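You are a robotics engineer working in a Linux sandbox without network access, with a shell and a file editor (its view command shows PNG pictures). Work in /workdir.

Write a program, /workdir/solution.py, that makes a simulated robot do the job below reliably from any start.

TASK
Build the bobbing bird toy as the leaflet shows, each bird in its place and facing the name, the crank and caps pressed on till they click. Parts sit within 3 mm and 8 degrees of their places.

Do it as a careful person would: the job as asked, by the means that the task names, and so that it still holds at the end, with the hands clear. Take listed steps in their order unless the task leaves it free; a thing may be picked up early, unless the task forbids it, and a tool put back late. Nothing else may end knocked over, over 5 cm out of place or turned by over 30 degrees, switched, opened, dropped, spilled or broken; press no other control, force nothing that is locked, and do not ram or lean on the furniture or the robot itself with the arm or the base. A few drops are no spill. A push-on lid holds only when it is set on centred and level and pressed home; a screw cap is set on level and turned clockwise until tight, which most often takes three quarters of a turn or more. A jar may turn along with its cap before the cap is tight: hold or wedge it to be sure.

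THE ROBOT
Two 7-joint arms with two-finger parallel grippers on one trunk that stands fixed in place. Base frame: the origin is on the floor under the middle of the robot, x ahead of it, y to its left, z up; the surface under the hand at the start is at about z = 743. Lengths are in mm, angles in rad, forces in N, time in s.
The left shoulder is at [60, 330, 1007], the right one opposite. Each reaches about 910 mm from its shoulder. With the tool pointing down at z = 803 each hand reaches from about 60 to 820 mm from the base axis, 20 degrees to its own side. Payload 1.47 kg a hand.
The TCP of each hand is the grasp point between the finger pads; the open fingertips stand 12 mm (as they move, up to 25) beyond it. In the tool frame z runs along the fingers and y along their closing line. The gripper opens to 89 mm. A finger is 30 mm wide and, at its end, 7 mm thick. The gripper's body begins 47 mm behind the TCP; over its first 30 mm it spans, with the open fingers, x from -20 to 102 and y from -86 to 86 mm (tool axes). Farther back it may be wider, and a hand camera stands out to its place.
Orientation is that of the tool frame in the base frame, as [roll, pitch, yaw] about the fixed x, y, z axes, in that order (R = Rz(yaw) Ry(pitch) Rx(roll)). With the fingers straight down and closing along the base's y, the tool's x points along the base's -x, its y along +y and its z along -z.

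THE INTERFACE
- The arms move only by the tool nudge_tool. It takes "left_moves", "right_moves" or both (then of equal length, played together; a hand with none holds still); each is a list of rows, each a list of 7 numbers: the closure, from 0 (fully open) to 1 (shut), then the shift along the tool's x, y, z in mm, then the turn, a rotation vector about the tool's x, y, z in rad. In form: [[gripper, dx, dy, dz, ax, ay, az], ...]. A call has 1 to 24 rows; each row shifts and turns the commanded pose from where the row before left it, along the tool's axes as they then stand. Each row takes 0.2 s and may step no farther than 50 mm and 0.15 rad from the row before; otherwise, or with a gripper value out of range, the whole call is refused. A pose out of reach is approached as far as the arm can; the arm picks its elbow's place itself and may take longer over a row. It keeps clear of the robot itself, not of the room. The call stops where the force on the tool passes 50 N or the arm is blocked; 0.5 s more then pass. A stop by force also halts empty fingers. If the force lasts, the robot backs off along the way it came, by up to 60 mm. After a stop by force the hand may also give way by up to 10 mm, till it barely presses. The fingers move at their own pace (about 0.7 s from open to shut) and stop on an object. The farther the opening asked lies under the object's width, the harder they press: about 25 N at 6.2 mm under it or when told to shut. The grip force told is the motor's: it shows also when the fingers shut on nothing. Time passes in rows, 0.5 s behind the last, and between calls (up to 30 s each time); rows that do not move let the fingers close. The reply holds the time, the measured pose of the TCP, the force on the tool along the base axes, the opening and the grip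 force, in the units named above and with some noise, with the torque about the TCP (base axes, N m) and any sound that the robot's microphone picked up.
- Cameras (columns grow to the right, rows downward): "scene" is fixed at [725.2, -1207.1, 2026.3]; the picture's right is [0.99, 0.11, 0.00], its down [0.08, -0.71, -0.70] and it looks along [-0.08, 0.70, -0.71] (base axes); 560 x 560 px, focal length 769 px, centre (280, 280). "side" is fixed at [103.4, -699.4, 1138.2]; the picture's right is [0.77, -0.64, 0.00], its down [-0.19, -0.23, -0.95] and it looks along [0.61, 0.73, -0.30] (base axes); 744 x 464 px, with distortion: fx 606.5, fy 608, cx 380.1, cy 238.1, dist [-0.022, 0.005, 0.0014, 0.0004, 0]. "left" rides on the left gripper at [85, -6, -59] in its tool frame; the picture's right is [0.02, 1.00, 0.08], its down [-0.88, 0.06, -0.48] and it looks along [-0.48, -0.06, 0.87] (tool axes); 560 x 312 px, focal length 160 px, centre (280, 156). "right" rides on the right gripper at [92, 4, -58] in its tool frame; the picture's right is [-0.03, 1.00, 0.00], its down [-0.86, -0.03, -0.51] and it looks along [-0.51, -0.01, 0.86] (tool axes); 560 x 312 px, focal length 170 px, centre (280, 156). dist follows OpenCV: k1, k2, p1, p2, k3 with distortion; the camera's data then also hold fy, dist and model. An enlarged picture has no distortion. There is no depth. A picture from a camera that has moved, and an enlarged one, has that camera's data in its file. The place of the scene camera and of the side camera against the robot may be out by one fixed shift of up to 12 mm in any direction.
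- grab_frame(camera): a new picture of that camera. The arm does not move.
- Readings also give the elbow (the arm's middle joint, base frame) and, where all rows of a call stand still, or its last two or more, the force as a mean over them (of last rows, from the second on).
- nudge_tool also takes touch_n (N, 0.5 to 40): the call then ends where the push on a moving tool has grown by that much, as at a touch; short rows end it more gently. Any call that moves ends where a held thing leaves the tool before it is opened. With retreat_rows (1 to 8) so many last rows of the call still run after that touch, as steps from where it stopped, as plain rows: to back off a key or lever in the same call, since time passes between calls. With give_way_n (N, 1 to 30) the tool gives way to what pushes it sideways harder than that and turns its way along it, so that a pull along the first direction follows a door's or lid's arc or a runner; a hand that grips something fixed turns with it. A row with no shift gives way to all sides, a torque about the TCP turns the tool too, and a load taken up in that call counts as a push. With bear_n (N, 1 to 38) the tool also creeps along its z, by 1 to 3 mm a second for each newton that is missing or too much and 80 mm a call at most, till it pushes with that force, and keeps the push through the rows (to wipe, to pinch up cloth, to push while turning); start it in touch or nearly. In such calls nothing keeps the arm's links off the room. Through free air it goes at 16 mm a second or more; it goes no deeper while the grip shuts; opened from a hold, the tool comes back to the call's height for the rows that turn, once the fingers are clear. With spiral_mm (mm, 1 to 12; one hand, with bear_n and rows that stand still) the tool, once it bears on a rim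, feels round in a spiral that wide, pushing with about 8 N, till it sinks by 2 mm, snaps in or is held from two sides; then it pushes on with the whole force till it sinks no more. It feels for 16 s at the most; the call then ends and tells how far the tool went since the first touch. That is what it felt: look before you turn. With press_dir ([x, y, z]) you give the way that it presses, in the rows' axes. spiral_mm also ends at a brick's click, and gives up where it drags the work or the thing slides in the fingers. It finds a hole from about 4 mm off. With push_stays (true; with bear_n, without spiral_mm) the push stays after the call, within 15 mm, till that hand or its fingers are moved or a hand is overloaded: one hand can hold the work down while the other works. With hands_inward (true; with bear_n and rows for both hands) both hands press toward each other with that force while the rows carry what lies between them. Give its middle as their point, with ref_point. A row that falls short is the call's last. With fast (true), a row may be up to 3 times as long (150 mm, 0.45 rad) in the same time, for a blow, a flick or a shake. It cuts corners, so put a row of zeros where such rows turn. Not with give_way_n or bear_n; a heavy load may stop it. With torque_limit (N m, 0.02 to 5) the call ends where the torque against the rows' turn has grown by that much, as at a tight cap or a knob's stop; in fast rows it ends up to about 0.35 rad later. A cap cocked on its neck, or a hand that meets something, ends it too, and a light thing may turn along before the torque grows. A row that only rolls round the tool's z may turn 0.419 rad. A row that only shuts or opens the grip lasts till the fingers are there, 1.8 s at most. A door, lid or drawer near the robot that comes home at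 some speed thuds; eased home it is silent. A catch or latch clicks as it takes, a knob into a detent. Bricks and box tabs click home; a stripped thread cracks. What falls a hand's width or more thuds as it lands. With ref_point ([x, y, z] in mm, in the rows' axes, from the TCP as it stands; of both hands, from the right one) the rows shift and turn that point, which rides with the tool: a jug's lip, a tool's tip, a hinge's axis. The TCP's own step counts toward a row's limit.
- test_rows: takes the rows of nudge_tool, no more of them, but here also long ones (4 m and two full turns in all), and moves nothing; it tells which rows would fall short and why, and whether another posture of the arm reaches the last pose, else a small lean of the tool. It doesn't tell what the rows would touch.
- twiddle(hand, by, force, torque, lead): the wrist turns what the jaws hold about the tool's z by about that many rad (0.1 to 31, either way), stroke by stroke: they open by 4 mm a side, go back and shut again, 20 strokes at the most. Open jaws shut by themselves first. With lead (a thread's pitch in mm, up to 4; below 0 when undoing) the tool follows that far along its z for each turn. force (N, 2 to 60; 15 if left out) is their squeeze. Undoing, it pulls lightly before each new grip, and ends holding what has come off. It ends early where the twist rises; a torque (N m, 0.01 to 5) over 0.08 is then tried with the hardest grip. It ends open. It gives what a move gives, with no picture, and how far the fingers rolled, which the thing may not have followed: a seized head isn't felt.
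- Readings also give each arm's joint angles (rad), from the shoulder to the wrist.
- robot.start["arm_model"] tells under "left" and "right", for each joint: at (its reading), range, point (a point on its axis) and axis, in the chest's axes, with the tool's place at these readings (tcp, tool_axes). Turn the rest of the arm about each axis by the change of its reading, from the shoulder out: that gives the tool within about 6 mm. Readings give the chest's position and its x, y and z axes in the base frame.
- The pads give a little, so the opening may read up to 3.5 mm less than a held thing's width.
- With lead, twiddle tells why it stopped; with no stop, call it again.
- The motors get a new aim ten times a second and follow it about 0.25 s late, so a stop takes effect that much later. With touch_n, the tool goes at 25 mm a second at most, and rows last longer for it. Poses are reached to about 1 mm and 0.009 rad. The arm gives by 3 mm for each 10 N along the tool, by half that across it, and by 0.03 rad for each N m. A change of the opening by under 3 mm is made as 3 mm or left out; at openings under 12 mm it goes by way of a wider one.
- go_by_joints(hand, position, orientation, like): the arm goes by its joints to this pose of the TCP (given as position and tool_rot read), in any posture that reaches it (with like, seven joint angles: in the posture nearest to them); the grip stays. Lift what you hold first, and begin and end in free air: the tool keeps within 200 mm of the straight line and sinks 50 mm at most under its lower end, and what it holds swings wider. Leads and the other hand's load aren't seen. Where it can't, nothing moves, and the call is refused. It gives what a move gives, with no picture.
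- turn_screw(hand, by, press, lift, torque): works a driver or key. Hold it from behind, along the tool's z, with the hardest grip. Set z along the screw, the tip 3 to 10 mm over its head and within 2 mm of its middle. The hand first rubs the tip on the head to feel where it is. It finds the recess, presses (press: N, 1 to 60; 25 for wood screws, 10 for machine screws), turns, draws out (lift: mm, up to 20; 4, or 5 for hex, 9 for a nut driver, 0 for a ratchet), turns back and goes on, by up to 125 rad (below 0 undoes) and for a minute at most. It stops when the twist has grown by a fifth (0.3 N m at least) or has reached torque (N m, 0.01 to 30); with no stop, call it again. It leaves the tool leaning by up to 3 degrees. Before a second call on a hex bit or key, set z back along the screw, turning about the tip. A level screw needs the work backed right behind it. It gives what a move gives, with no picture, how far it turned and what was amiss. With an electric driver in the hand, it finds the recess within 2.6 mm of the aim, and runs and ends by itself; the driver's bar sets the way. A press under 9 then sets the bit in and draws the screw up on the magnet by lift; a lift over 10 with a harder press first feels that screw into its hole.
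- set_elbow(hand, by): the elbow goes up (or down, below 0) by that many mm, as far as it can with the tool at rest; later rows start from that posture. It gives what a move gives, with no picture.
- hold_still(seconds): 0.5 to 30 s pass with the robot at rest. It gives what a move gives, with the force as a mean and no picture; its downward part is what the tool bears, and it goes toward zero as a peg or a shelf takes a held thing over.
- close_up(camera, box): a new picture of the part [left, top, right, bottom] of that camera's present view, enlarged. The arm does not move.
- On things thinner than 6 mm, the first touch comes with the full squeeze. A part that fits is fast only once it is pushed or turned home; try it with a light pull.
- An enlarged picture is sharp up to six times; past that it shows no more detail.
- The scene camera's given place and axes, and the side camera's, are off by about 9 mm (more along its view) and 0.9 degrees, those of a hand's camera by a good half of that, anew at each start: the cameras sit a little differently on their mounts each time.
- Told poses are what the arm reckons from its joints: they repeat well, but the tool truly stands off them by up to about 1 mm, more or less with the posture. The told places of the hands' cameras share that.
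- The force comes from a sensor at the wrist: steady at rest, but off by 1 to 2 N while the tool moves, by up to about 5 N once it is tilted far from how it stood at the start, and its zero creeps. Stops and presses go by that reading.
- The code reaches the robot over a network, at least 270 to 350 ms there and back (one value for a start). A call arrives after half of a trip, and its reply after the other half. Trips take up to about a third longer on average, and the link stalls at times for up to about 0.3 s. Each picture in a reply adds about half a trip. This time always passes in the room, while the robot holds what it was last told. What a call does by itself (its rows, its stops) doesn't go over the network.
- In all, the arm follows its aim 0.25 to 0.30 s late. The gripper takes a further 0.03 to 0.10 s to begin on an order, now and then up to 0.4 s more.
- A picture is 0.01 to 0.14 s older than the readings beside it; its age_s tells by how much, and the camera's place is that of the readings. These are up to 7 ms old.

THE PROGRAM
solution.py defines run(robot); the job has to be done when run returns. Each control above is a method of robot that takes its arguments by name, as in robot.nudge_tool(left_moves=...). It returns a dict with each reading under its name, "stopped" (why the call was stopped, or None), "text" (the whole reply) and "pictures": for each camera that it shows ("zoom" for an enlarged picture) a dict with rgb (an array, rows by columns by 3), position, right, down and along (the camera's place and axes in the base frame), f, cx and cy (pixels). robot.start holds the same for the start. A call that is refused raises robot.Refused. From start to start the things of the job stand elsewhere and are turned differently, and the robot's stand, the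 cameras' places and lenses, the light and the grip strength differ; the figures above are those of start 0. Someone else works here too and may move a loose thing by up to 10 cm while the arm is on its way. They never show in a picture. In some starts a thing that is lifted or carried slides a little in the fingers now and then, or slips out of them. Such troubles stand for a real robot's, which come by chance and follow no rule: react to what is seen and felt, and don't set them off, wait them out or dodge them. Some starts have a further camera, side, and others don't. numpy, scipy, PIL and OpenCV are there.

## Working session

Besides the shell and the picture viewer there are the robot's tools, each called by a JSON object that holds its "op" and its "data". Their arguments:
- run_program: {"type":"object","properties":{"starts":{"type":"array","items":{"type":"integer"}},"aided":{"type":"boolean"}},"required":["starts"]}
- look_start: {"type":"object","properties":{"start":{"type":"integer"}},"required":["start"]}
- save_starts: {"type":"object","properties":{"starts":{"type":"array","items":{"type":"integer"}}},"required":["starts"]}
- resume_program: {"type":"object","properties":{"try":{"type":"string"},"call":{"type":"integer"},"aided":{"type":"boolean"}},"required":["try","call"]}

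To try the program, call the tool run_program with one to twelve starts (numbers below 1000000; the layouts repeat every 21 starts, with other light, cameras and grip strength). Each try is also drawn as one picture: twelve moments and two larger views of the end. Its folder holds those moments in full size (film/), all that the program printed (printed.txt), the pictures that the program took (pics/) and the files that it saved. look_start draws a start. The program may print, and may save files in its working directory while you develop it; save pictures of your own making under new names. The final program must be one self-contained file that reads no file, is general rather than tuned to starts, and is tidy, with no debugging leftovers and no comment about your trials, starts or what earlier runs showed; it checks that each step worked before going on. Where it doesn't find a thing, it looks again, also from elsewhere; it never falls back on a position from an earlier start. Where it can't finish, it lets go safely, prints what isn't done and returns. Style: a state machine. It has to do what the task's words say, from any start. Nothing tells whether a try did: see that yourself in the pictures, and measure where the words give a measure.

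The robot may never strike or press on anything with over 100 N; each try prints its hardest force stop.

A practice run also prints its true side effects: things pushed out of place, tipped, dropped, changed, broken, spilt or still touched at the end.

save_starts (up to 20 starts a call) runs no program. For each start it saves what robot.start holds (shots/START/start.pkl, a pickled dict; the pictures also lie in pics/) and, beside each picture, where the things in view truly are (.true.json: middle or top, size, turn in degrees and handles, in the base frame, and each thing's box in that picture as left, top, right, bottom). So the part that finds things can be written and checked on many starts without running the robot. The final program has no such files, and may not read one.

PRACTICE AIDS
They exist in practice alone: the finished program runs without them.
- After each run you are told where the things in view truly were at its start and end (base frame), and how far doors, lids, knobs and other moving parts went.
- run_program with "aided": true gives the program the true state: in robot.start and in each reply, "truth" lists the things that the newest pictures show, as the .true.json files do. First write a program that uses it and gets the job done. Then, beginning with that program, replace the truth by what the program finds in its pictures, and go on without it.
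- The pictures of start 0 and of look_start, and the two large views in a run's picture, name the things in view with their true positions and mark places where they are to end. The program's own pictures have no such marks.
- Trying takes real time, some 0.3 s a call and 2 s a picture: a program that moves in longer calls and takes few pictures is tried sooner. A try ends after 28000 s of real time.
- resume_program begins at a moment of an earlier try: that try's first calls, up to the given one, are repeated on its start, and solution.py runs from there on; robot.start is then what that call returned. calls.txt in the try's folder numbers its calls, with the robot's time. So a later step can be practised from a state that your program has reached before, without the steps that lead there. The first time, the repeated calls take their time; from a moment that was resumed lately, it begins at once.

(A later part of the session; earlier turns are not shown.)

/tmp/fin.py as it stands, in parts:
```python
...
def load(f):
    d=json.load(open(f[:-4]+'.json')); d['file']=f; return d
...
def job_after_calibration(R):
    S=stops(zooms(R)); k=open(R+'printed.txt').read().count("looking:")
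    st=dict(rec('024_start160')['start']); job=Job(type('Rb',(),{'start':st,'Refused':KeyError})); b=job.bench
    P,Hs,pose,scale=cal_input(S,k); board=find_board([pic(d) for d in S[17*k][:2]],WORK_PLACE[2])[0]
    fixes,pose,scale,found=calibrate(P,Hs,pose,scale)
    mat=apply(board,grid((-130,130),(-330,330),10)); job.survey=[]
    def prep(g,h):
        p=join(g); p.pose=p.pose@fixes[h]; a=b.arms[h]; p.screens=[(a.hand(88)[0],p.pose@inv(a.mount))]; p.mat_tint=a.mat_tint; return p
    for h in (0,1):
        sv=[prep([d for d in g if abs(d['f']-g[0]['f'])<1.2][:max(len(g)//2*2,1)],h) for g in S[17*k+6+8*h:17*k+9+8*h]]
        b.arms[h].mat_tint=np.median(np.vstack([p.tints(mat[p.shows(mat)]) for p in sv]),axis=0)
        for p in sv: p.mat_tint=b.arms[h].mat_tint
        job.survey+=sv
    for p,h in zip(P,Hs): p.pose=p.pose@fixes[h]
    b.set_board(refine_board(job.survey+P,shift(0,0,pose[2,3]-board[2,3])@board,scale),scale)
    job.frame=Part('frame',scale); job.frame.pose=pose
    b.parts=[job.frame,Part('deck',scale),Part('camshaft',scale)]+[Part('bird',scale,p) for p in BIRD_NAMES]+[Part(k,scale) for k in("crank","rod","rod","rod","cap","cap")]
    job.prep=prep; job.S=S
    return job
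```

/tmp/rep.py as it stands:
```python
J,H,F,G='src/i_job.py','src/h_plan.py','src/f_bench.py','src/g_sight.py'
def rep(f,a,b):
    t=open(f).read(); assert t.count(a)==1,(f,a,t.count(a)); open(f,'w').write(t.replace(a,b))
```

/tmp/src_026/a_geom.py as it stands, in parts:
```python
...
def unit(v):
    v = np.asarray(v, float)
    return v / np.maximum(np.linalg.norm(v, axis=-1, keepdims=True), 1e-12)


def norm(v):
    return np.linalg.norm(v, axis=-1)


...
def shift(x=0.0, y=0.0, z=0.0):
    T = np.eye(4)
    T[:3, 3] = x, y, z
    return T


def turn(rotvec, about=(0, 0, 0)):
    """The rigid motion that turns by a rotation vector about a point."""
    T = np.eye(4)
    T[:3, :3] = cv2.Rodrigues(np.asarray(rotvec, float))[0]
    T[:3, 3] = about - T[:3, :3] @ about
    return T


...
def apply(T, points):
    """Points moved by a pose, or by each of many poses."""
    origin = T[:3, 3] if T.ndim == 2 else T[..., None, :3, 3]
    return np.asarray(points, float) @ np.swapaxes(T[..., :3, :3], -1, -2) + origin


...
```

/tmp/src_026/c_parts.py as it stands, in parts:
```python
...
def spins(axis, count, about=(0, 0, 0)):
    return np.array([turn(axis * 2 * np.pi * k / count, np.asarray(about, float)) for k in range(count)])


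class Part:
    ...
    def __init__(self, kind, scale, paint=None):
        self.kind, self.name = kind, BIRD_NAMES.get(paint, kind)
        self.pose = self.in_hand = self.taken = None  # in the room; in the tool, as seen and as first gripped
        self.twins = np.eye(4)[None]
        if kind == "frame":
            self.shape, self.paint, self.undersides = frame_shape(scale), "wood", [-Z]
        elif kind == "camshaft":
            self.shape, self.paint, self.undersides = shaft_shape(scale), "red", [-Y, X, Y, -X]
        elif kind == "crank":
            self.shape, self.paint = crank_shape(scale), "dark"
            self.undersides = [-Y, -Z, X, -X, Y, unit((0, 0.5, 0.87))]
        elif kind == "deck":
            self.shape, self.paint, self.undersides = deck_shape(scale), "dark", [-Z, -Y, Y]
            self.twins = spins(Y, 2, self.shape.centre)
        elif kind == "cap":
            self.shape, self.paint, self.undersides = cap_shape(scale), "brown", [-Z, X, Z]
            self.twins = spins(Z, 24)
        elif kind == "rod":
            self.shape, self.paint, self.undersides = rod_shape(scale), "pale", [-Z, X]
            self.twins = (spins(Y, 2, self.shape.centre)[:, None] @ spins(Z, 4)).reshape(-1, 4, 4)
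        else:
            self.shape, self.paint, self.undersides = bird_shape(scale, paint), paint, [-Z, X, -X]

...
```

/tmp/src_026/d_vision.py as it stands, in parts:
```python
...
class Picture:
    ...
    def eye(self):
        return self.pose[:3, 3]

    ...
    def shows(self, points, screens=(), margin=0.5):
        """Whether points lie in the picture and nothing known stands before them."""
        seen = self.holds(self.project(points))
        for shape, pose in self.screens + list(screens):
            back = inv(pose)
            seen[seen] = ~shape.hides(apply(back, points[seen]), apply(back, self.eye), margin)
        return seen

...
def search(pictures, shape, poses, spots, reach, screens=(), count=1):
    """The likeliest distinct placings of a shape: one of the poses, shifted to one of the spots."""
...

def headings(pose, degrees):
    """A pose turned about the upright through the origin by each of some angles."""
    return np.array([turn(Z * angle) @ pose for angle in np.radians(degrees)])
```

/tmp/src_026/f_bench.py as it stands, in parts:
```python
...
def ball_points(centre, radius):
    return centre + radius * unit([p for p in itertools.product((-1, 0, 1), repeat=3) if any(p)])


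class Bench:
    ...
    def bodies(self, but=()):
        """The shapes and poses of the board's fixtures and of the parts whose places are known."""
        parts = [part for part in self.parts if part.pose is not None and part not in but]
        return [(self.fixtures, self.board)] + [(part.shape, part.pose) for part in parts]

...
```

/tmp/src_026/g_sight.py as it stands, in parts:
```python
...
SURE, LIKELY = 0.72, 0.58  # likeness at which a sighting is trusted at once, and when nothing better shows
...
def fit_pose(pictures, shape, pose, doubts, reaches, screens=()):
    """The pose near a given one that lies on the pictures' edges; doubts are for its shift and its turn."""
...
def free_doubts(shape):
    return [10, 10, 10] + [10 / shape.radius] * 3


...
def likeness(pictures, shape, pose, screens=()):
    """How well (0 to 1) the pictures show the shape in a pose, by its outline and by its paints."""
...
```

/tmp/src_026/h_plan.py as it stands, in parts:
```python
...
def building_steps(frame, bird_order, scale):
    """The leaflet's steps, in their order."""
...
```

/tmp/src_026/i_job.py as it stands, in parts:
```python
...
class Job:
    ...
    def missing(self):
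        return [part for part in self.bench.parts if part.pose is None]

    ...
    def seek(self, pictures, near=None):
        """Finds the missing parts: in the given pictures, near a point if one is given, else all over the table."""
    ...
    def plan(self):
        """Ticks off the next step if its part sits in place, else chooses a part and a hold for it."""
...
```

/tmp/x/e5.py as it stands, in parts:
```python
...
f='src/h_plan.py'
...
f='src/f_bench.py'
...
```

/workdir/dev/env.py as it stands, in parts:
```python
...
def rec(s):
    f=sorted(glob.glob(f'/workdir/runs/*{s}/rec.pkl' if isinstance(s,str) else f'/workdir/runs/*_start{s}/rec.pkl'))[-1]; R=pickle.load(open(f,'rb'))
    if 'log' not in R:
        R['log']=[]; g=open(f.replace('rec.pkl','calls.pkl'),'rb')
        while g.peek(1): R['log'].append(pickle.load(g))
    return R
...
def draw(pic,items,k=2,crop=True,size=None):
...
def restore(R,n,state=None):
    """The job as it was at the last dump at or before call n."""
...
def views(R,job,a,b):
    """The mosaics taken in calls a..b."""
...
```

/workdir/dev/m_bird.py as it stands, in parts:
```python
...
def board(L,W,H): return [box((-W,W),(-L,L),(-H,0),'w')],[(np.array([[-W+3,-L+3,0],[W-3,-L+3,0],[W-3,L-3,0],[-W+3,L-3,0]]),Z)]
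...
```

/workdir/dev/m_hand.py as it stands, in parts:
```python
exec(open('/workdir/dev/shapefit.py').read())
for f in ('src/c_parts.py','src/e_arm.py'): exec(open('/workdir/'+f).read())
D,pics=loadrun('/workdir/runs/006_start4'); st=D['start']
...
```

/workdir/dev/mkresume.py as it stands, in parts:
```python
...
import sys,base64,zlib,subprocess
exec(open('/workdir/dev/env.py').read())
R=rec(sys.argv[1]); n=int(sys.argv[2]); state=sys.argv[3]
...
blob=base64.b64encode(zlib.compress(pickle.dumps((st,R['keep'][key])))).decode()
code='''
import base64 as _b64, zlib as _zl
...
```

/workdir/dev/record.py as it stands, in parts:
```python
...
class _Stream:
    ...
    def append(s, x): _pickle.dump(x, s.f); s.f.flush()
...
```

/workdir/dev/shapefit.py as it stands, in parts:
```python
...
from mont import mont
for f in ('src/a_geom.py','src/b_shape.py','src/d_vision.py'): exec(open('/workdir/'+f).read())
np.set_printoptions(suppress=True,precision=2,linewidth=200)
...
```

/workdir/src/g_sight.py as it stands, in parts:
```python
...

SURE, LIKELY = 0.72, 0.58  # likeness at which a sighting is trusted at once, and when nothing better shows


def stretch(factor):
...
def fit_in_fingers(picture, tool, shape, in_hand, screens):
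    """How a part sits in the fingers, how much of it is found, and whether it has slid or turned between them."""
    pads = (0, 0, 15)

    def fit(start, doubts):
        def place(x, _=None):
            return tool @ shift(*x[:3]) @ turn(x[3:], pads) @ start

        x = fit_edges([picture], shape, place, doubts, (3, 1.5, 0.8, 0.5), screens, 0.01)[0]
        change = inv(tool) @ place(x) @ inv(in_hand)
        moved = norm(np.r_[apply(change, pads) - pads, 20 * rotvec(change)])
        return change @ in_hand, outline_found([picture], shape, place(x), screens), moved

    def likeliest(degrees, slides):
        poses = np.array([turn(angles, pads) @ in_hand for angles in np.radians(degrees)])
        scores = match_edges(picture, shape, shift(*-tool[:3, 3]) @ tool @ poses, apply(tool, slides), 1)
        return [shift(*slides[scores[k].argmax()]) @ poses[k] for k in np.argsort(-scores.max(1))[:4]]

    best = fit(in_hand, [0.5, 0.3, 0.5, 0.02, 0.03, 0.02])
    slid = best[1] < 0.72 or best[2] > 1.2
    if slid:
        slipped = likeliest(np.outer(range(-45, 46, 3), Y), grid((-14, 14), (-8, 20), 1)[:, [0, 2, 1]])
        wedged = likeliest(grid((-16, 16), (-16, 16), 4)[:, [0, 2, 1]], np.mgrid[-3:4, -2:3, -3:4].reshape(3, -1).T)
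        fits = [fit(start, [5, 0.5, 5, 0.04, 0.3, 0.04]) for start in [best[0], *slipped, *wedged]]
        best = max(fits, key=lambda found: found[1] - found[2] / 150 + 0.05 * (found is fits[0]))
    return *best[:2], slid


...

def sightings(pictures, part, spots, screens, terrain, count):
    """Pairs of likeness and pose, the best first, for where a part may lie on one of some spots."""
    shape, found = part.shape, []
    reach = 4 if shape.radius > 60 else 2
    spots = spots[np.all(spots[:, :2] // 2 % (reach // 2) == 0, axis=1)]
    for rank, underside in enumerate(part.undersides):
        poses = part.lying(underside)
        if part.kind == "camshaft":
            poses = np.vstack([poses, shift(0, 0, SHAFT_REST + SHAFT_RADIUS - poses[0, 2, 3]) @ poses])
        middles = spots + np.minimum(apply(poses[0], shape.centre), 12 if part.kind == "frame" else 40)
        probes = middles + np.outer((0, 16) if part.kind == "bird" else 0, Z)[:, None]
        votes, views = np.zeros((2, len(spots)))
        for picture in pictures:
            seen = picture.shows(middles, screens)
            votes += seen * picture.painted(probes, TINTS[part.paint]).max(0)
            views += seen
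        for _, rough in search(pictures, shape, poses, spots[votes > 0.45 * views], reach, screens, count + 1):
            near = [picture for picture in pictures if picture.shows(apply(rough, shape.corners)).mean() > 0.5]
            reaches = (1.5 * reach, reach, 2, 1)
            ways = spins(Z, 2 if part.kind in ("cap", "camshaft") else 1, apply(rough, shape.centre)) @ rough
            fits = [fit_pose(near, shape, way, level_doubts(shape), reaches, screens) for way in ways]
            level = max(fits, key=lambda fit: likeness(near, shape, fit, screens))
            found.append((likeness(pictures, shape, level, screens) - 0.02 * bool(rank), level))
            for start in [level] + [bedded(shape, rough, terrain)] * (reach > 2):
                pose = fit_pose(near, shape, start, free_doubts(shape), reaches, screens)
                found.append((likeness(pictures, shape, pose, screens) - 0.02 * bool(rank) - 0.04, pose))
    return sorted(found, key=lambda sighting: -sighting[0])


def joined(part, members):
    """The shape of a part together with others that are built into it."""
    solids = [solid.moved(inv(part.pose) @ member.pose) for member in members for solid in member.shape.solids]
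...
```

```bash
cd /workdir && cat > /tmp/t13.py <<'E'
exec(open('/tmp/fin.py').read())
R='/workdir/runs/026_start181/'; job=job_after_calibration(R); b=job.bench
F=turn(Z*np.radians(-86)); F[:3,3]=643,-1,job.frame.pose[2,3]; job.frame.pose=F
job.steps=building_steps(job.frame,['red','pale','green'],b.scale)
for st in job.steps[:-1]:
    st.part=[p for p in b.parts if p.name==st.name and p.pose is None][0]; st.part.pose=st.seat
bird=job.missing()[0]; S=[g for g in job.S if g[0]['n']>=326][:24]
base=list(bird.undersides); _s=sightings
def sightings(*a):
    out=_s(*a); print('   ',[(round(float(s),2),apply(q,bird.shape.centre).round().tolist(),q[2,:3].round(2).tolist()) for s,q in out[:2]]); return out
def stop(): raise Trouble
job.look_all_over=stop
for name,groups in (('first',S[:3]),('all over right',S[6:9]),('again',S[12:15])):
    P=[job.prep(g,1) for g in groups]; print(name,[g[0]['n'] for g in groups],[p.eye.round() for p in P])
    for u in (base[:3]+[Z],base+list(ball_points(0,1))):
        bird.undersides=u; bird.pose=None; t=time.time()
        with suppress(Trouble): job.seek(P)
        print(len(u),'%.1f s'%(time.time()-t))
bird.undersides=base[:3]+[Z]
if bird.pose is not None:
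    for k in range(5):
        t=time.time(); st=job.plan(); h=job.hold; print(st,time.time()-t)
        if h.set_down is None: break
        h.part.pose=h.set_down; dz=apply(bird.pose,bird.shape.corners)[:,2].min()-b.board[2,3]; print('dz',dz,h.width,bird.pose[2,:3]); bird.pose=shift(0,0,-dz)@bird.pose
E
python /tmp/t13.py
```

```text
first [327, 332, 337] [array([ 584., -283., 1083.]), array([ 766., -263., 1069.]), array([ 576.,  -38., 1058.])]
    [(0.78, [589.0, -203.0, 772.0], [-0.09, -0.17, -0.98]), (0.49, [588.0, -203.0, 774.0], [0.07, -0.06, -1.0])]
found green bird 0.78 [ 589.2  -203.11  772.14] [ 0.89  0.44 -0.09] [-0.15  0.12 -0.98]
4 2.0 s
    [(0.78, [589.0, -203.0, 772.0], [-0.09, -0.17, -0.98]), (0.49, [588.0, -203.0, 774.0], [0.07, -0.06, -1.0])]
found green bird 0.78 [ 589.2  -203.11  772.14] [ 0.89  0.44 -0.09] [-0.15  0.12 -0.98]
29 14.3 s
all over right [363, 370, 375] [array([ 574., -335., 1064.]), array([ 651., -104., 1087.]), array([ 434., -181., 1034.])]
    [(0.81, [589.0, -203.0, 772.0], [-0.09, -0.17, -0.98]), (0.43, [590.0, -205.0, 774.0], [-0.0, -0.0, -1.0])]
found green bird 0.81 [ 589.38 -203.08  771.55] [ 0.89  0.44 -0.09] [-0.15  0.12 -0.98]
4 2.0 s
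    [(0.81, [589.0, -203.0, 772.0], [-0.09, -0.17, -0.98]), (0.43, [590.0, -205.0, 774.0], [-0.0, -0.0, -1.0])]
found green bird 0.81 [ 589.38 -203.08  771.55] [ 0.89  0.44 -0.09] [-0.15  0.12 -0.98]
29 14.7 s
again [403, 408, 415] [array([ 726., -292., 1074.]), array([ 550., -243., 1085.]), array([ 708.,  -28., 1049.])]
    [(0.43, [591.0, -202.0, 774.0], [0.0, -0.0, -1.0]), (0.4, [591.0, -202.0, 772.0], [0.0, -0.0, -1.0])]
    []
    [(0.27, [589.0, -195.0, 780.0], [-0.0, -0.0, -1.0]), (0.26, [588.0, -195.0, 778.0], [0.01, -0.04, -1.0])]
4 3.7 s
    [(0.43, [591.0, -202.0, 774.0], [0.0, -0.0, -1.0]), (0.4, [589.0, -202.0, 774.0], [-0.06, -0.68, 0.73])]
    [(0.1, [836.0, -174.0, 774.0], [-0.0, 1.0, 0.0]), (0.1, [838.0, -176.0, 767.0], [-0.13, 0.99, 0.06])]
    [(0.28, [594.0, -191.0, 777.0], [-0.58, -0.58, 0.58]), (0.28, [588.0, -192.0, 775.0], [-0.66, 0.64, 0.39])]
29 27.0 s
```

```bash
cd /workdir && python - <<'E'
exec(open('/tmp/rep.py').read())
rep('src/c_parts.py',"paint, [-Z, X, -X]","paint, [-Z, X, -X, Z]")
rep(G,'''def sightings(pictures''','''def propped(pictures, shape, pose, screens):
    """The poses on the pictures' edges that are near a level one, for a part that leans on something."""
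    middle, step = apply(pose, shape.centre), min(7 / shape.radius, 0.25)
    poses = np.array([turn(step * angles) @ shift(*-middle) @ pose for angles in lattice(4, 4, 2)])
    spots = middle + (2, 2, 4) * lattice(5, 5, 2) + 4 * Z
    return [fit_pose(pictures, shape, rough, free_doubts(shape), (4, 3, 2, 1), screens)
            for _, rough in search(pictures, shape, poses, spots, 2, screens, 2)]


def sightings(pictures''')
rep(G,'''                found.append((likeness(pictures, shape, pose, screens) - 0.02 * bool(rank) - 0.04, pose))
    return sorted''','''                found.append((likeness(pictures, shape, pose, screens) - 0.02 * bool(rank) - 0.04, pose))
    score, pose = max(found, key=lambda sighting: sighting[0], default=(0, None))
    if FAINT < score < SURE:
        near = [picture for picture in pictures if picture.shows(apply(pose, shape.corners)).mean() > 0.5]
        found += [(likeness(pictures, shape, fit, screens) - 0.08, fit) for fit in propped(near, shape, pose, screens)]
    return sorted''')
rep(G,'''SURE, LIKELY = 0.72, 0.58  # likeness at which a sighting is trusted at once, and when nothing better shows
''','''SURE, LIKELY = 0.72, 0.58  # likeness at which a sighting is trusted at once, and when nothing better shows
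FAINT = 0.2                # likeness from which a sighting is worth a second thought
''')
rep(G,"np.mgrid[-3:4, -2:3, -3:4].reshape(3, -1).T","lattice(3, 2, 3)")
rep('src/d_vision.py','''def headings(pose''','''def lattice(*counts):
    """The points with whole numbers up to so many steps from the origin along each axis."""
    return np.array(list(itertools.product(*(range(-count, count + 1) for count in counts))))


def headings(pose''')
E
sed -i 's/for u in (base\[:3\]+\[Z\],base+list(ball_points(0,1))):/for u in (base,):/; s/(.again.,S\[12:15\])/("again",S[12:15]),("more",S[18:21])/' /tmp/t13.py; python /tmp/t13.py
cat > /tmp/t14.py <<'E'
import sys; sys.dont_write_bytecode=True
exec(open('/workdir/dev/env.py').read())
from multiprocessing import Pool
cv2.setNumThreads(1)
def LOG(*a): pass
_s=sightings
def one(s):
    global sightings,FAINT
    try: R=rec(s)
    except Exception: return
    ks=[k for k in R['keep'] if isinstance(k,tuple)]; seen=Counter()
    for k in ks:
        if k[1]!='RECOVER': continue
        try: job=restore(R,k[0],'RECOVER')
        except Exception as e: print(s,k,'skip',repr(e)[:60]); continue
        b=job.bench; later=[q for q in ks if q[0]>k[0] and q[1]=='PLAN']
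        if not job.hold or not later or job.hold.arm.gap>4 or job.hold.part is job.frame: continue
        part=job.hold.part; job.hold.arm.load=None; centre=part.pose[:3,3]; i=b.parts.index(part)
        nxt=R['keep'][later[0]]['parts']; ref=nxt[i][2]
        for p,q in zip(b.parts,nxt): p.pose=q[2]
        b.parts=[p for p in b.parts if p.pose is not None or p is part]
        V=views(R,job,k[0]+1,later[0][0]); V=[p for p in V if p.tiles>1]
        def stop(): raise Trouble
        job.look_all_over=stop
        for tag,P in (('near',V[:3]),('all',V[3:9])):
            if not P: continue
            line='%s %d %s %s:'%(s,k[0],part.name,tag)
            for FAINT in (9,.2):
                best=[]
                def sightings(*a):
                    out=_s(*a); best.extend(out[:1]); return out
                part.pose=None; t=time.time()
                with suppress(Trouble): job.seek(P,centre if tag=='near' else None)
                if not best: line+=' none |'; continue
                sc,q=max(best,key=lambda x:x[0]); c=apply(q,part.shape.centre)
                line+=' %.2f %s up %s off %s %.0fs |'%(sc,c.round(),q[2,:3].round(1),'?' if ref is None else '%.0f'%norm(c-apply(ref,part.shape.centre)),time.time()-t)
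                if part.pose is not None: break
            print(line,flush=True)
runs=[f.split('/')[-2] for f in sorted(glob.glob('/workdir/runs/*/rec.pkl')) if f.split('/')[-2][:3]>='013' and 'RECOVER' in open(f.replace('rec.pkl','log.txt')).read()]
with Pool(2) as P: P.map(one,runs,1)
E
timeout 3000 python /tmp/t14.py > /tmp/t14.txt 2>&1; cat /tmp/t14.txt
```

```text
first [327, 332, 337] [array([ 584., -283., 1083.]), array([ 766., -263., 1069.]), array([ 576.,  -38., 1058.])]
    [(0.78, [589.0, -203.0, 772.0], [-0.09, -0.17, -0.98]), (0.49, [588.0, -203.0, 774.0], [0.07, -0.06, -1.0])]
found green bird 0.78 [ 589.2  -203.11  772.14] [ 0.89  0.44 -0.09] [-0.15  0.12 -0.98]
4 2.0 s
all over right [363, 370, 375] [array([ 574., -335., 1064.]), array([ 651., -104., 1087.]), array([ 434., -181., 1034.])]
    [(0.81, [589.0, -203.0, 772.0], [-0.09, -0.17, -0.98]), (0.43, [590.0, -205.0, 774.0], [-0.0, -0.0, -1.0])]
found green bird 0.81 [ 589.38 -203.08  771.55] [ 0.89  0.44 -0.09] [-0.15  0.12 -0.98]
4 2.0 s
again [403, 408, 415] [array([ 726., -292., 1074.]), array([ 550., -243., 1085.]), array([ 708.,  -28., 1049.])]
    [(0.44, [588.0, -201.0, 772.0], [0.14, 0.08, -0.99]), (0.43, [591.0, -202.0, 774.0], [0.0, -0.0, -1.0])]
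    []
    [(0.45, [588.0, -199.0, 773.0], [0.12, 0.14, -0.98]), (0.33, [590.0, -198.0, 781.0], [-0.03, 0.18, -0.98])]
4 5.6 s
more [434, 441, 446] [array([ 620.,   48., 1047.]), array([ 772.,  185., 1074.]), array([ 508.,  212., 1036.])]
    [(0.35, [542.0, -62.0, 786.0], [0.47, 0.17, 0.87]), (0.35, [536.0, -68.0, 778.0], [0.42, 0.16, 0.89])]
    [(0.41, [517.0, -89.0, 752.0], [0.6, 0.52, 0.61]), (0.26, [511.0, -95.0, 750.0], [1.0, 0.0, 0.0])]
    [(0.15, [655.0, -52.0, 859.0], [0.0, -0.0, 1.0]), (0.12, [642.0, -6.0, 906.0], [-1.0, -0.0, 0.0])]
4 4.0 s
014_start22 170 deck near: 0.83 [536. 203. 751.] up [-0. -0.  1.] off 0 3s |
015_start32 68 camshaft near: 0.83 [744. -50. 773.] up [-0.9  0.4  0.1] off 0 4s |
015_start33 65 camshaft near: 0.77 [706. -61. 785.] up [ 0.8 -0.6  0.1] off 0 4s |
015_start33 374 cap near: 0.91 [677. 179. 771.] up [-1.  0.  0.] off 0 2s |
015_start32 146 crank near: 0.93 [554. -74. 762.] up [-0.  -0.5 -0.9] off 0 5s |
015_start34 99 green bird near: 0.77 [ 615. -247.  761.] up [ 1. -0.  0.] off 0 2s |
015_start36 66 camshaft near: 0.81 [731. -26. 769.] up [ 0. -1.  0.] off 0 4s |
015_start34 156 deck near: 0.93 [563. 232. 759.] up [-0.  0.  1.] off 0 3s |
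015_start36 216 cap near: 0.87 [700. 107. 755.] up [-0.9  0.4  0.1] off 0 2s |
015_start34 203 cap near: 0.94 [749. 299. 759.] up [-1.  0.  0.] off 0 2s |
015_start36 305 rod near: 0.78 [679. 108. 753.] up [-1.  0.  0.] off 0 1s |
015_start34 291 rod near: 0.89 [743. 211. 779.] up [ 0. -0.  1.] off 0 1s |
015_start36 468 white bird near: 0.87 [ 650. -163.  759.] up [-1. -0. -0.] off 0 4s |
015_start34 395 white bird near: 0.87 [ 721. -190.  761.] up [ 1. -0.  0.] off 0 4s |
015_start36 529 green bird near: 0.81 [ 656. -117.  772.] up [ 0. -0.  1.] off 0 3s |
015_start37 87 crank near: 0.89 [ 539. -191.  752.] up [ 0.  -0.5 -0.9] off 0 5s |
015_start38 66 camshaft near: 0.82 [691. -60. 770.] up [-0.5  0.9  0.1] off 0 4s |
015_start38 200 cap near: 0.98 [643.  24. 764.] up [-0.  0.  1.] off 0 2s |
015_start38 273 rod near: 0.88 [683. 130. 783.] up [0. 0. 1.] off 0 1s |
015_start39 119 deck near: 0.86 [460. 101. 762.] up [-0.1  0.1  1. ] off 0 6s |
015_start38 381 white bird near: 0.91 [ 639. -212.  778.] up [ 0. -0.  1.] off 0 4s |
015_start39 161 cap near: 0.89 [698. 251. 781.] up [0. 0. 1.] off 0 4s |
015_start38 426 green bird near: 0.77 [ 638. -132.  764.] up [-1.  -0.2  0.1] off 0 2s |
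015_start39 237 rod near: 0.83 [652. 136. 760.] up [-1.  -0.1  0. ] off 0 1s |
015_start40 93 crank near: 0.88 [ 547. -177.  756.] up [-0. -0.  1.] off 0 5s |
016_start32 93 crank near: 0.85 [565. -23. 772.] up [ 0.2  1.  -0. ] off 0 5s |
015_start40 186 cap near: 0.92 [632. 158. 751.] up [-1. -0. -0.] off 0 2s |
016_start32 182 cap near: 0.97 [ 668. -116.  764.] up [0. 0. 1.] off 0 2s |
016_start32 271 rod near: 0.87 [673.  86. 759.] up [-1. -0.  0.] off 0 1s |
016_start32 388 rod near: 0.87 [621. 145. 759.] up [-1. -0. -0.] off 0 1s |
016_start32 455 white bird near: 0.93 [ 759. -268.  779.] up [ 0. -0.  1.] off 0 3s |
016_start32 500 green bird near: 0.90 [ 723. -189.  779.] up [ 0. -0.  1.] off 0 2s |
016_start37 89 crank near: 0.90 [ 548. -192.  752.] up [ 0.  -0.5 -0.9] off 0 5s |
016_start33 65 camshaft near: 0.56 [715. -32. 786.] up [-0.9 -0.3 -0.2] off 8 8s | 0.73 [715. -33. 784.] up [-0.3 -0.9 -0.2] off 8 6s |
016_start37 210 cap near: 1.00 [630. 240. 754.] up [-0.  0.  1.] off 0 2s |
016_start33 216 cap near: 0.99 [691. 129. 771.] up [-0. -0.  1.] off 0 2s |
016_start37 278 rod near: 0.92 [705. 223. 774.] up [-0. -0.  1.] off 0 1s |
016_start33 329 rod near: 0.89 [679.  10. 766.] up [-1.  -0.2 -0. ] off 0 1s |
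016_start37 383 white bird near: 0.89 [ 624. -130.  755.] up [-1. -0. -0.] off 0 4s |
016_start33 446 red bird near: 0.85 [ 681. -216.  773.] up [-1. -0.  0.] off 0 3s |
016_start37 460 green bird near: 0.89 [ 692. -112.  769.] up [ 0. -0.  1.] off 0 3s |
016_start33 534 green bird near: 0.84 [668. -53. 773.] up [-1. -0. -0.] off 0 3s |
016_start40 89 crank near: 0.87 [ 556. -178.  756.] up [ 0. -0.  1.] off 0 5s |
016_start39 119 deck near: 0.84 [462. 101. 762.] up [-0.1  0.1  1. ] off 0 7s |
016_start40 179 cap near: 1.00 [657. 142. 752.] up [-0. -0.  1.] off 0 2s |
016_start40 249 rod near: 0.92 [680.  90. 748.] up [-1. -0.  0.] off 0 1s |
016_start39 163 cap near: 0.88 [692. 248. 780.] up [-0. -0.  1.] off 0 4s |
016_start40 355 red bird near: 0.86 [ 755. -145.  754.] up [-1. -0.  0.] off 0 2s |
016_start39 232 rod near: 0.79 [700. 147. 799.] up [-0.  0.  1.] off 0 2s |
016_start40 470 green bird near: 0.85 [ 617. -232.  766.] up [0. 0. 1.] off 0 2s |
016_start39 313 red bird near: 0.94 [ 684. -158.  780.] up [-0. -0.  1.] off 0 3s |
016_start39 357 white bird near: 0.86 [ 779. -276.  765.] up [-1.  -0.1  0.1] off 0 3s |
016_start41 62 camshaft near: 0.81 [554. 154. 797.] up [-0.5  0.9 -0. ] off 0 8s |
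016_start47 75 camshaft near: 0.87 [663. -73. 768.] up [-0.5  0.9  0.1] off 0 4s |
016_start47 194 cap near: 0.97 [662. 151. 762.] up [0. 0. 1.] off 0 1s |
016_start47 263 rod near: 0.92 [678. 196. 782.] up [ 0. -0.  1.] off 0 1s |
016_start47 371 white bird near: 0.89 [ 619. -299.  763.] up [ 1. -0.  0.] off 0 3s |
016_start41 88 camshaft near: 0.78 [553. 153. 797.] up [ 1.   0.3 -0. ] off 0 8s |
016_start47 389 white bird near: 0.90 [ 614. -310.  763.] up [ 1. -0.  0.] off 0 4s |
016_start41 177 crank near: 0.88 [592. -54. 762.] up [ 0.  -0.5 -0.9] off 0 5s |
016_start47 470 green bird near: 0.88 [ 703. -222.  763.] up [ 1. -0.  0.] off 0 3s |
016_start41 310 cap near: 0.93 [702. 364. 763.] up [-1. -0. -0.] off 0 2s |
016_start41 398 rod near: 0.89 [608. 163. 782.] up [0. 0. 1.] off 0 1s |
016_start70 88 crank near: 0.79 [ 649. -119.  770.] up [-0. -0.  1.] off 0 5s |
016_start41 499 white bird near: 0.88 [568.  15. 765.] up [ 1. -0.  0.] off 0 4s |
016_start70 180 cap near: 0.95 [723. 244. 766.] up [0. 0. 1.] off 0 2s |
016_start41 568 green bird near: 0.82 [567.  -1. 764.] up [-1.  -0.1  0. ] off 0 3s |
021_start128 161 deck near: 0.92 [495. 259. 759.] up [0. 0. 1.] off 0 4s |
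021_start141 229 rod near: 0.87 [540.  -7. 776.] up [ 0. -0.  1.] off 0 1s |
016_start70 221 cap near: 0.66 [ 807. -169.  764.] up [-0.1  0.  -1. ] off 230 4s | 0.66 [ 807. -169.  764.] up [-0.1  0.  -1. ] off 230 6s |
024_start155 198 cap near: 0.81 [782. 249. 764.] up [-1. -0. -0.] off 0 2s |
024_start155 216 cap near: 0.65 [805. 251. 767.] up [-0.9 -0.1  0.3] off 4 4s | 0.80 [805. 251. 768.] up [-0.5  0.4  0.8] off 5 3s |
024_start155 216 cap all: 0.80 [807. 251. 764.] up [-0.5  0.1 -0.9] off 0 4s |
024_start158 230 rod near: 0.83 [645.  24. 758.] up [-1. -0.  0.] off 0 1s |
024_start158 345 white bird near: 0.83 [ 735. -244.  765.] up [ 1. -0.  0.] off 0 4s |
024_start158 403 green bird near: 0.80 [ 712. -236.  765.] up [-1.  -0.1 -0.3] off 0 3s |
016_start70 221 cap all: 0.54 [ 595. -400.  752.] up [-1.  -0.2  0.2] off 99 14s | 0.56 [ 593. -409.  746.] up [-1.  -0.2 -0. ] off 104 16s |
```

```bash
cd /workdir && cat > /tmp/t15.py <<'E'
src=open('/tmp/t13.py').read(); exec(src[:src.index('for name,groups')])
job.seek([job.prep(g,1) for g in S[:3]]); T=bird.pose; ims=[]
pad=lambda i:np.pad(i,((0,300-i.shape[0]),(0,420-i.shape[1]),(0,0)))
P=[job.prep(g,1) for g in S[12:15]]; scr=b.bodies([bird])
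print([round(likeness([p],bird.shape,T,scr),2) for p in P],likeness(P,bird.shape,T,scr),[p.shows(apply(T,bird.shape.corners)).mean() for p in P])
ims+=[pad(draw(p,[(bird.shape,T)],k=3,size=(420,300))) for p in P]
for s,n in (('016_start33',65),('024_start155',216)):
    R=rec(s); job=restore(R,n,'RECOVER'); b=job.bench; part=job.hold.part; job.hold.arm.load=None; c=part.pose[:3,3]; part.pose=None
    P=[p for p in views(R,job,n+1,n+40) if p.tiles>1][:3]; job.look_all_over=stop; bird=part
    job.seek(P,c) if len(job.missing())==1 else print('more missing')
    ims+=[pad(draw(p,[(part.shape,part.pose)],k=5 if part.kind=='cap' else 2,size=(420,300))) for p in P]
cv2.imwrite('/tmp/a.png',np.vstack([np.hstack(ims[i:i+3]) for i in (0,3,6)]))
E
python /tmp/t15.py
```

```text
    [(0.78, [589.0, -203.0, 772.0], [-0.09, -0.17, -0.98]), (0.49, [588.0, -203.0, 774.0], [0.07, -0.06, -1.0])]
found green bird 0.78 [ 589.2  -203.11  772.14] [ 0.89  0.44 -0.09] [-0.15  0.12 -0.98]
[np.float64(0.84), np.float64(0.85), np.float64(0.8)] 0.8428577245553784 [np.float64(1.0), np.float64(1.0), np.float64(1.0)]
    [(0.76, [707.0, -34.0, 787.0], [-0.93, 0.31, 0.2]), (0.75, [707.0, -34.0, 787.0], [-0.94, 0.29, 0.2])]
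found camshaft 0.76 [707.23 -33.93 787.15] [-0.18 -0.32 -0.93] [-0.98 -0.02  0.2 ]
    [(0.8, [805.0, 251.0, 768.0], [-0.54, 0.35, 0.77]), (0.79, [805.0, 251.0, 768.0], [-0.47, -0.43, 0.77])]
found cap 0.8 [804.68 251.02 768.07] [-0.58 -0.61 -0.54] [-0.64 -0.07  0.77]
```

View /tmp/a.png

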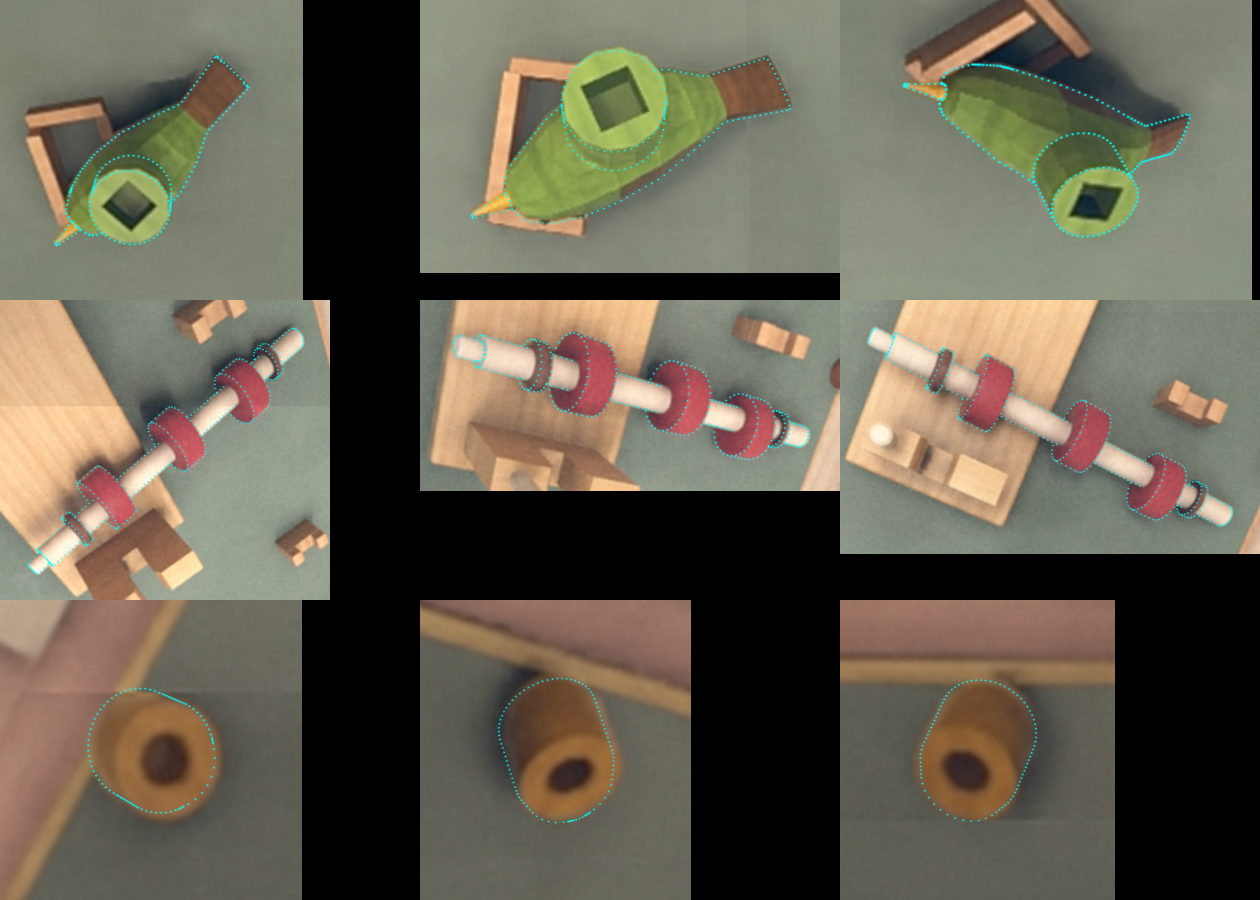

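```bash
cd /workdir && cp /tmp/src_026/*.py src/ && python - <<'E'
exec(open('/tmp/rep.py').read())
rep('src/c_parts.py',"paint, [-Z, X, -X]","paint, [-Z, X, -X, Z]")
rep('src/c_parts.py','"brown", [-Z, X, Z]','"brown", [-Z, X, unit((0.65, 0, 0.76)), Z]')
rep(G,'''ways = spins(Z, 2 if part.kind in ("cap", "camshaft") else 1, apply(rough, shape.centre)) @ rough''','''ways = spins(Z, 2 if part.kind in ("bird", "cap", "camshaft") else 1, apply(rough, shape.centre)) @ rough''')
E
diff -r /tmp/src_026 src; python /tmp/t13.py; sed -i 's/for FAINT in (9,.2):/for FAINT in (9,):/' /tmp/t14.py; cp /tmp/t14.txt /tmp/t14a.txt; timeout 3000 python /tmp/t14.py > /tmp/t14.txt 2>&1; grep -c . /tmp/t14.txt; diff <(sed 's/ [0-9]*s |.*//; s/-0\. / 0. /g; s/-0\.\]/ 0.]/; s/  */ /g; s/\[ /[/g' /tmp/t14a.txt | sort) <(sed 's/ [0-9]*s |.*//; s/-0\. / 0. /g; s/-0\.\]/ 0.]/; s/  */ /g; s/\[ /[/g' /tmp/t14.txt | sort)
```

```text
diff -r /tmp/src_026/c_parts.py src/c_parts.py
131c131
<             self.shape, self.paint, self.undersides = cap_shape(scale), "brown", [-Z, X, Z]
---
>             self.shape, self.paint, self.undersides = cap_shape(scale), "brown", [-Z, X, unit((0.65, 0, 0.76)), Z]
137c137
<             self.shape, self.paint, self.undersides = bird_shape(scale, paint), paint, [-Z, X, -X]
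---
>             self.shape, self.paint, self.undersides = bird_shape(scale, paint), paint, [-Z, X, -X, Z]
diff -r /tmp/src_026/g_sight.py src/g_sight.py
245c245
<             ways = spins(Z, 2 if part.kind in ("cap", "camshaft") else 1, apply(rough, shape.centre)) @ rough
---
>             ways = spins(Z, 2 if part.kind in ("bird", "cap", "camshaft") else 1, apply(rough, shape.centre)) @ rough
first [327, 332, 337] [array([ 584., -283., 1083.]), array([ 766., -263., 1069.]), array([ 576.,  -38., 1058.])]
    [(0.78, [589.0, -203.0, 772.0], [-0.09, -0.17, -0.98]), (0.49, [588.0, -203.0, 774.0], [0.07, -0.06, -1.0])]
found green bird 0.78 [ 589.2  -203.11  772.14] [ 0.89  0.44 -0.09] [-0.15  0.12 -0.98]
4 2.3 s
all over right [363, 370, 375] [array([ 574., -335., 1064.]), array([ 651., -104., 1087.]), array([ 434., -181., 1034.])]
    [(0.81, [589.0, -203.0, 772.0], [-0.09, -0.17, -0.98]), (0.43, [590.0, -205.0, 774.0], [-0.0, -0.0, -1.0])]
found green bird 0.81 [ 589.38 -203.08  771.55] [ 0.89  0.44 -0.09] [-0.15  0.12 -0.98]
4 2.3 s
again [403, 408, 415] [array([ 726., -292., 1074.]), array([ 550., -243., 1085.]), array([ 708.,  -28., 1049.])]
    [(0.5, [588.0, -202.0, 771.0], [0.01, -0.06, -1.0]), (0.46, [588.0, -202.0, 774.0], [0.0, -0.0, -1.0])]
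    []
    [(0.27, [589.0, -195.0, 780.0], [-0.0, -0.0, -1.0]), (0.26, [588.0, -195.0, 778.0], [0.01, -0.04, -1.0])]
4 4.3 s
more [434, 441, 446] [array([ 620.,   48., 1047.]), array([ 772.,  185., 1074.]), array([ 508.,  212., 1036.])]
    [(0.33, [535.0, -67.0, 774.0], [-0.0, 0.0, 1.0]), (0.29, [534.0, -68.0, 772.0], [0.02, 0.03, 1.0])]
    [(0.26, [511.0, -95.0, 750.0], [1.0, 0.0, 0.0]), (0.23, [513.0, -93.0, 752.0], [1.0, 0.08, 0.03])]
    [(0.11, [644.0, -5.0, 906.0], [-1.0, -0.0, 0.0]), (0.11, [643.0, -4.0, 906.0], [1.0, -0.0, 0.0])]
4 4.1 s
77
73,74c73,74
< 024_start155 216 cap all: 0.80 [807. 251. 764.] up [-0.5 0.1 -0.9] off 0
< 024_start155 216 cap near: 0.65 [805. 251. 767.] up [-0.9 -0.1 0.3] off 4
---
> 024_start155 216 cap all: 0.84 [808. 252. 764.] up [-0.6 0. -0.8] off 1
> 024_start155 216 cap near: 0.87 [809. 251. 764.] up [-0.6 0. -0.8] off 2
```

```bash
cd /workdir && python - <<'E'
exec(open('/tmp/rep.py').read())
rep(G,'''                pose = fit_pose(near, shape, start, free_doubts(shape), reaches, screens)
''','''                pose = fit_pose(near, shape, start, free_doubts(shape), reaches[:1] * 3 + reaches, screens)
''')
E
sed -i 's/,("more",S\[18:21\])//' /tmp/t13.py; python /tmp/t13.py
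```

```text
first [327, 332, 337] [array([ 584., -283., 1083.]), array([ 766., -263., 1069.]), array([ 576.,  -38., 1058.])]
    [(0.78, [589.0, -203.0, 772.0], [-0.09, -0.17, -0.98]), (0.49, [588.0, -203.0, 774.0], [0.07, -0.06, -1.0])]
found green bird 0.78 [ 589.2  -203.11  772.14] [ 0.89  0.44 -0.09] [-0.15  0.12 -0.98]
4 2.9 s
all over right [363, 370, 375] [array([ 574., -335., 1064.]), array([ 651., -104., 1087.]), array([ 434., -181., 1034.])]
    [(0.82, [589.0, -203.0, 772.0], [-0.09, -0.17, -0.98]), (0.43, [590.0, -205.0, 774.0], [-0.0, -0.0, -1.0])]
found green bird 0.82 [ 589.38 -203.08  771.54] [ 0.89  0.44 -0.09] [-0.15  0.12 -0.98]
4 3.0 s
again [403, 408, 415] [array([ 726., -292., 1074.]), array([ 550., -243., 1085.]), array([ 708.,  -28., 1049.])]
    [(0.49, [588.0, -202.0, 771.0], [0.01, -0.07, -1.0]), (0.46, [588.0, -202.0, 774.0], [0.0, -0.0, -1.0])]
    []
    [(0.27, [589.0, -195.0, 780.0], [-0.0, -0.0, -1.0]), (0.26, [583.0, -189.0, 780.0], [-0.0, 0.0, 1.0])]
4 5.5 s
```

{"op": "save_starts", "data": {"starts": [181]}}

```text
shots/181: start.pkl, pics/000_scene.true.json, pics/000_right.true.json, pics/000_left.true.json, pics/000_side.true.json
```

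```bash
cd /workdir && sed -i 's/reaches\[:1\] \* 3 + reaches, screens/reaches, screens/' src/g_sight.py && sed -n 316,328p runs/026_start181/calls.txt && cat > /tmp/mk181.py <<'E'
import base64,zlib,subprocess
t=open('/tmp/fin.py').read().replace("dict(rec('024_start160')['start'])","pickle.load(open('/workdir/shots/181/start.pkl','rb'))").replace("job.prep=prep;","job.prep=prep; job.fixes=fixes; job.st=st;")
exec(t)
src=open('/tmp/t13.py').read(); exec(src[src.index("R='"):src.index('base=')])
idx=lambda p:None if p is None else b.parts.index(p)
K=dict(board=b.board,scale=b.scale,parts=[(p.kind,p.paint if p.kind=='bird' else None,p.pose,None) for p in b.parts],
  arms=[(a.mount@f,a.told_mount,a.mat_tint,1.0 if a.side=='right' else 0.0,None) for a,f in zip(b.arms,job.fixes)],goal=None,steps=[(s.name,idx(s.part),False) for s in job.steps],step=10,hold=None)
st=dict(job.st); st['pictures']={k:dict(v,rgb=np.zeros_like(np.asarray(v['rgb'],np.uint8))) for k,v in st['pictures'].items() if k in('left','right')}
blob=base64.b64encode(zlib.compress(pickle.dumps((st,K)))).decode(); state='RECOVER'
m=open('/workdir/dev/mkresume.py').read(); exec(m[m.index("code='''"):])
E
python /tmp/mk181.py && tail -5 solution.py | cut -c1-150
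```

```text
316 584.0 s close_up
317 584.5 s close_up
318 587.6 s go_by_joints
319 587.9 s close_up
320 588.4 s close_up
321 589.0 s close_up
322 589.5 s close_up
323 590.0 s close_up
324 590.5 s close_up
325 596.2 s go_by_joints
326 597.5 s nudge_tool
327 600.5 s go_by_joints
328 600.8 s close_up
    if K['hold']:
        h = K['hold']; job.hold = Hold(h[0], P(h[1]), b.arms[h[2]], *h[3:]); job.lookout = job.hold.arm.pose
    job.goal = K['goal']
    return job
def _run(robot): job = _resumed(robot); job.state = State.RECOVER; job.run()
```

{"op": "resume_program", "data": {"try": "026_start181", "call": 327}}

```text
start 181: the program ran to its end; ended at 817 s after 126 calls; force stops 0; side effects: none; picture: runs/028_start181/film.png
truly, at the start (base frame, mm): toy frame middle [642.0, -2.0, 798.0], turned -86.0 degrees; camshaft middle [762.0, -10.0, 773.0], turned 173.0 degrees; guide deck middle [551.0, 274.0, 758.0], turned 5.0 degrees; push rod middle [759.0, 280.0, 778.0], turned 66.0 degrees; whittled bird middle [743.0, -333.0, 774.0], turned -113.0 degrees; push rod middle [775.0, 227.0, 778.0], turned -4.0 degrees; whittled bird middle [627.0, -313.0, 774.0], turned 84.0 degrees; push rod middle [770.0, 180.0, 778.0], turned 175.0 degrees; whittled bird middle [629.0, -148.0, 774.0], turned 89.0 degrees; acorn cap middle [731.0, 296.0, 759.0], turned -41.0 degrees; acorn cap middle [737.0, 146.0, 759.0], turned 160.0 degrees; crank disc middle [586.0, -191.0, 769.0], turned -7.0 degrees
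truly, at the end (base frame, mm): toy frame middle [643.0, -1.0, 798.0], turned -86.0 degrees; camshaft middle [643.0, -4.0, 794.0], turned -176.0 degrees; guide deck middle [643.0, -2.0, 827.0], turned -86.0 degrees; push rod middle [639.0, 46.0, 840.0], turned 94.0 degrees; whittled bird middle [641.0, 45.0, 882.0], turned -87.0 degrees; push rod middle [643.0, -2.0, 836.0], turned 4.0 degrees; whittled bird middle [647.0, -1.0, 877.0], turned -86.0 degrees; push rod middle [646.0, -49.0, 836.0], turned -176.0 degrees; whittled bird middle [646.0, -49.0, 877.0], turned -86.0 degrees; acorn cap middle [656.0, 81.0, 845.0], turned -63.0 degrees; acorn cap middle [667.0, -81.0, 845.0], turned 137.0 degrees; crank disc middle [650.0, -106.0, 793.0], turned 4.0 degrees; duster middle [543.0, -433.0, 758.0], its own corners [[630.0, -446.0, 739.0], [510.0, -493.0, 739.0], [551.0, -385.0, 739.0], [608.0, -427.0, 776.0]], 18% lying open; yellow plug middle [373.0, -612.0, 745.0], turned -136.0 degrees; yellow lead middle [278.0, -575.0, 742.0]
green bird: the green bird isn't where it should be
The toy is built.
sim 816 s, real 264 s, cpu 28 s, calls 126, peak 266 MB
```

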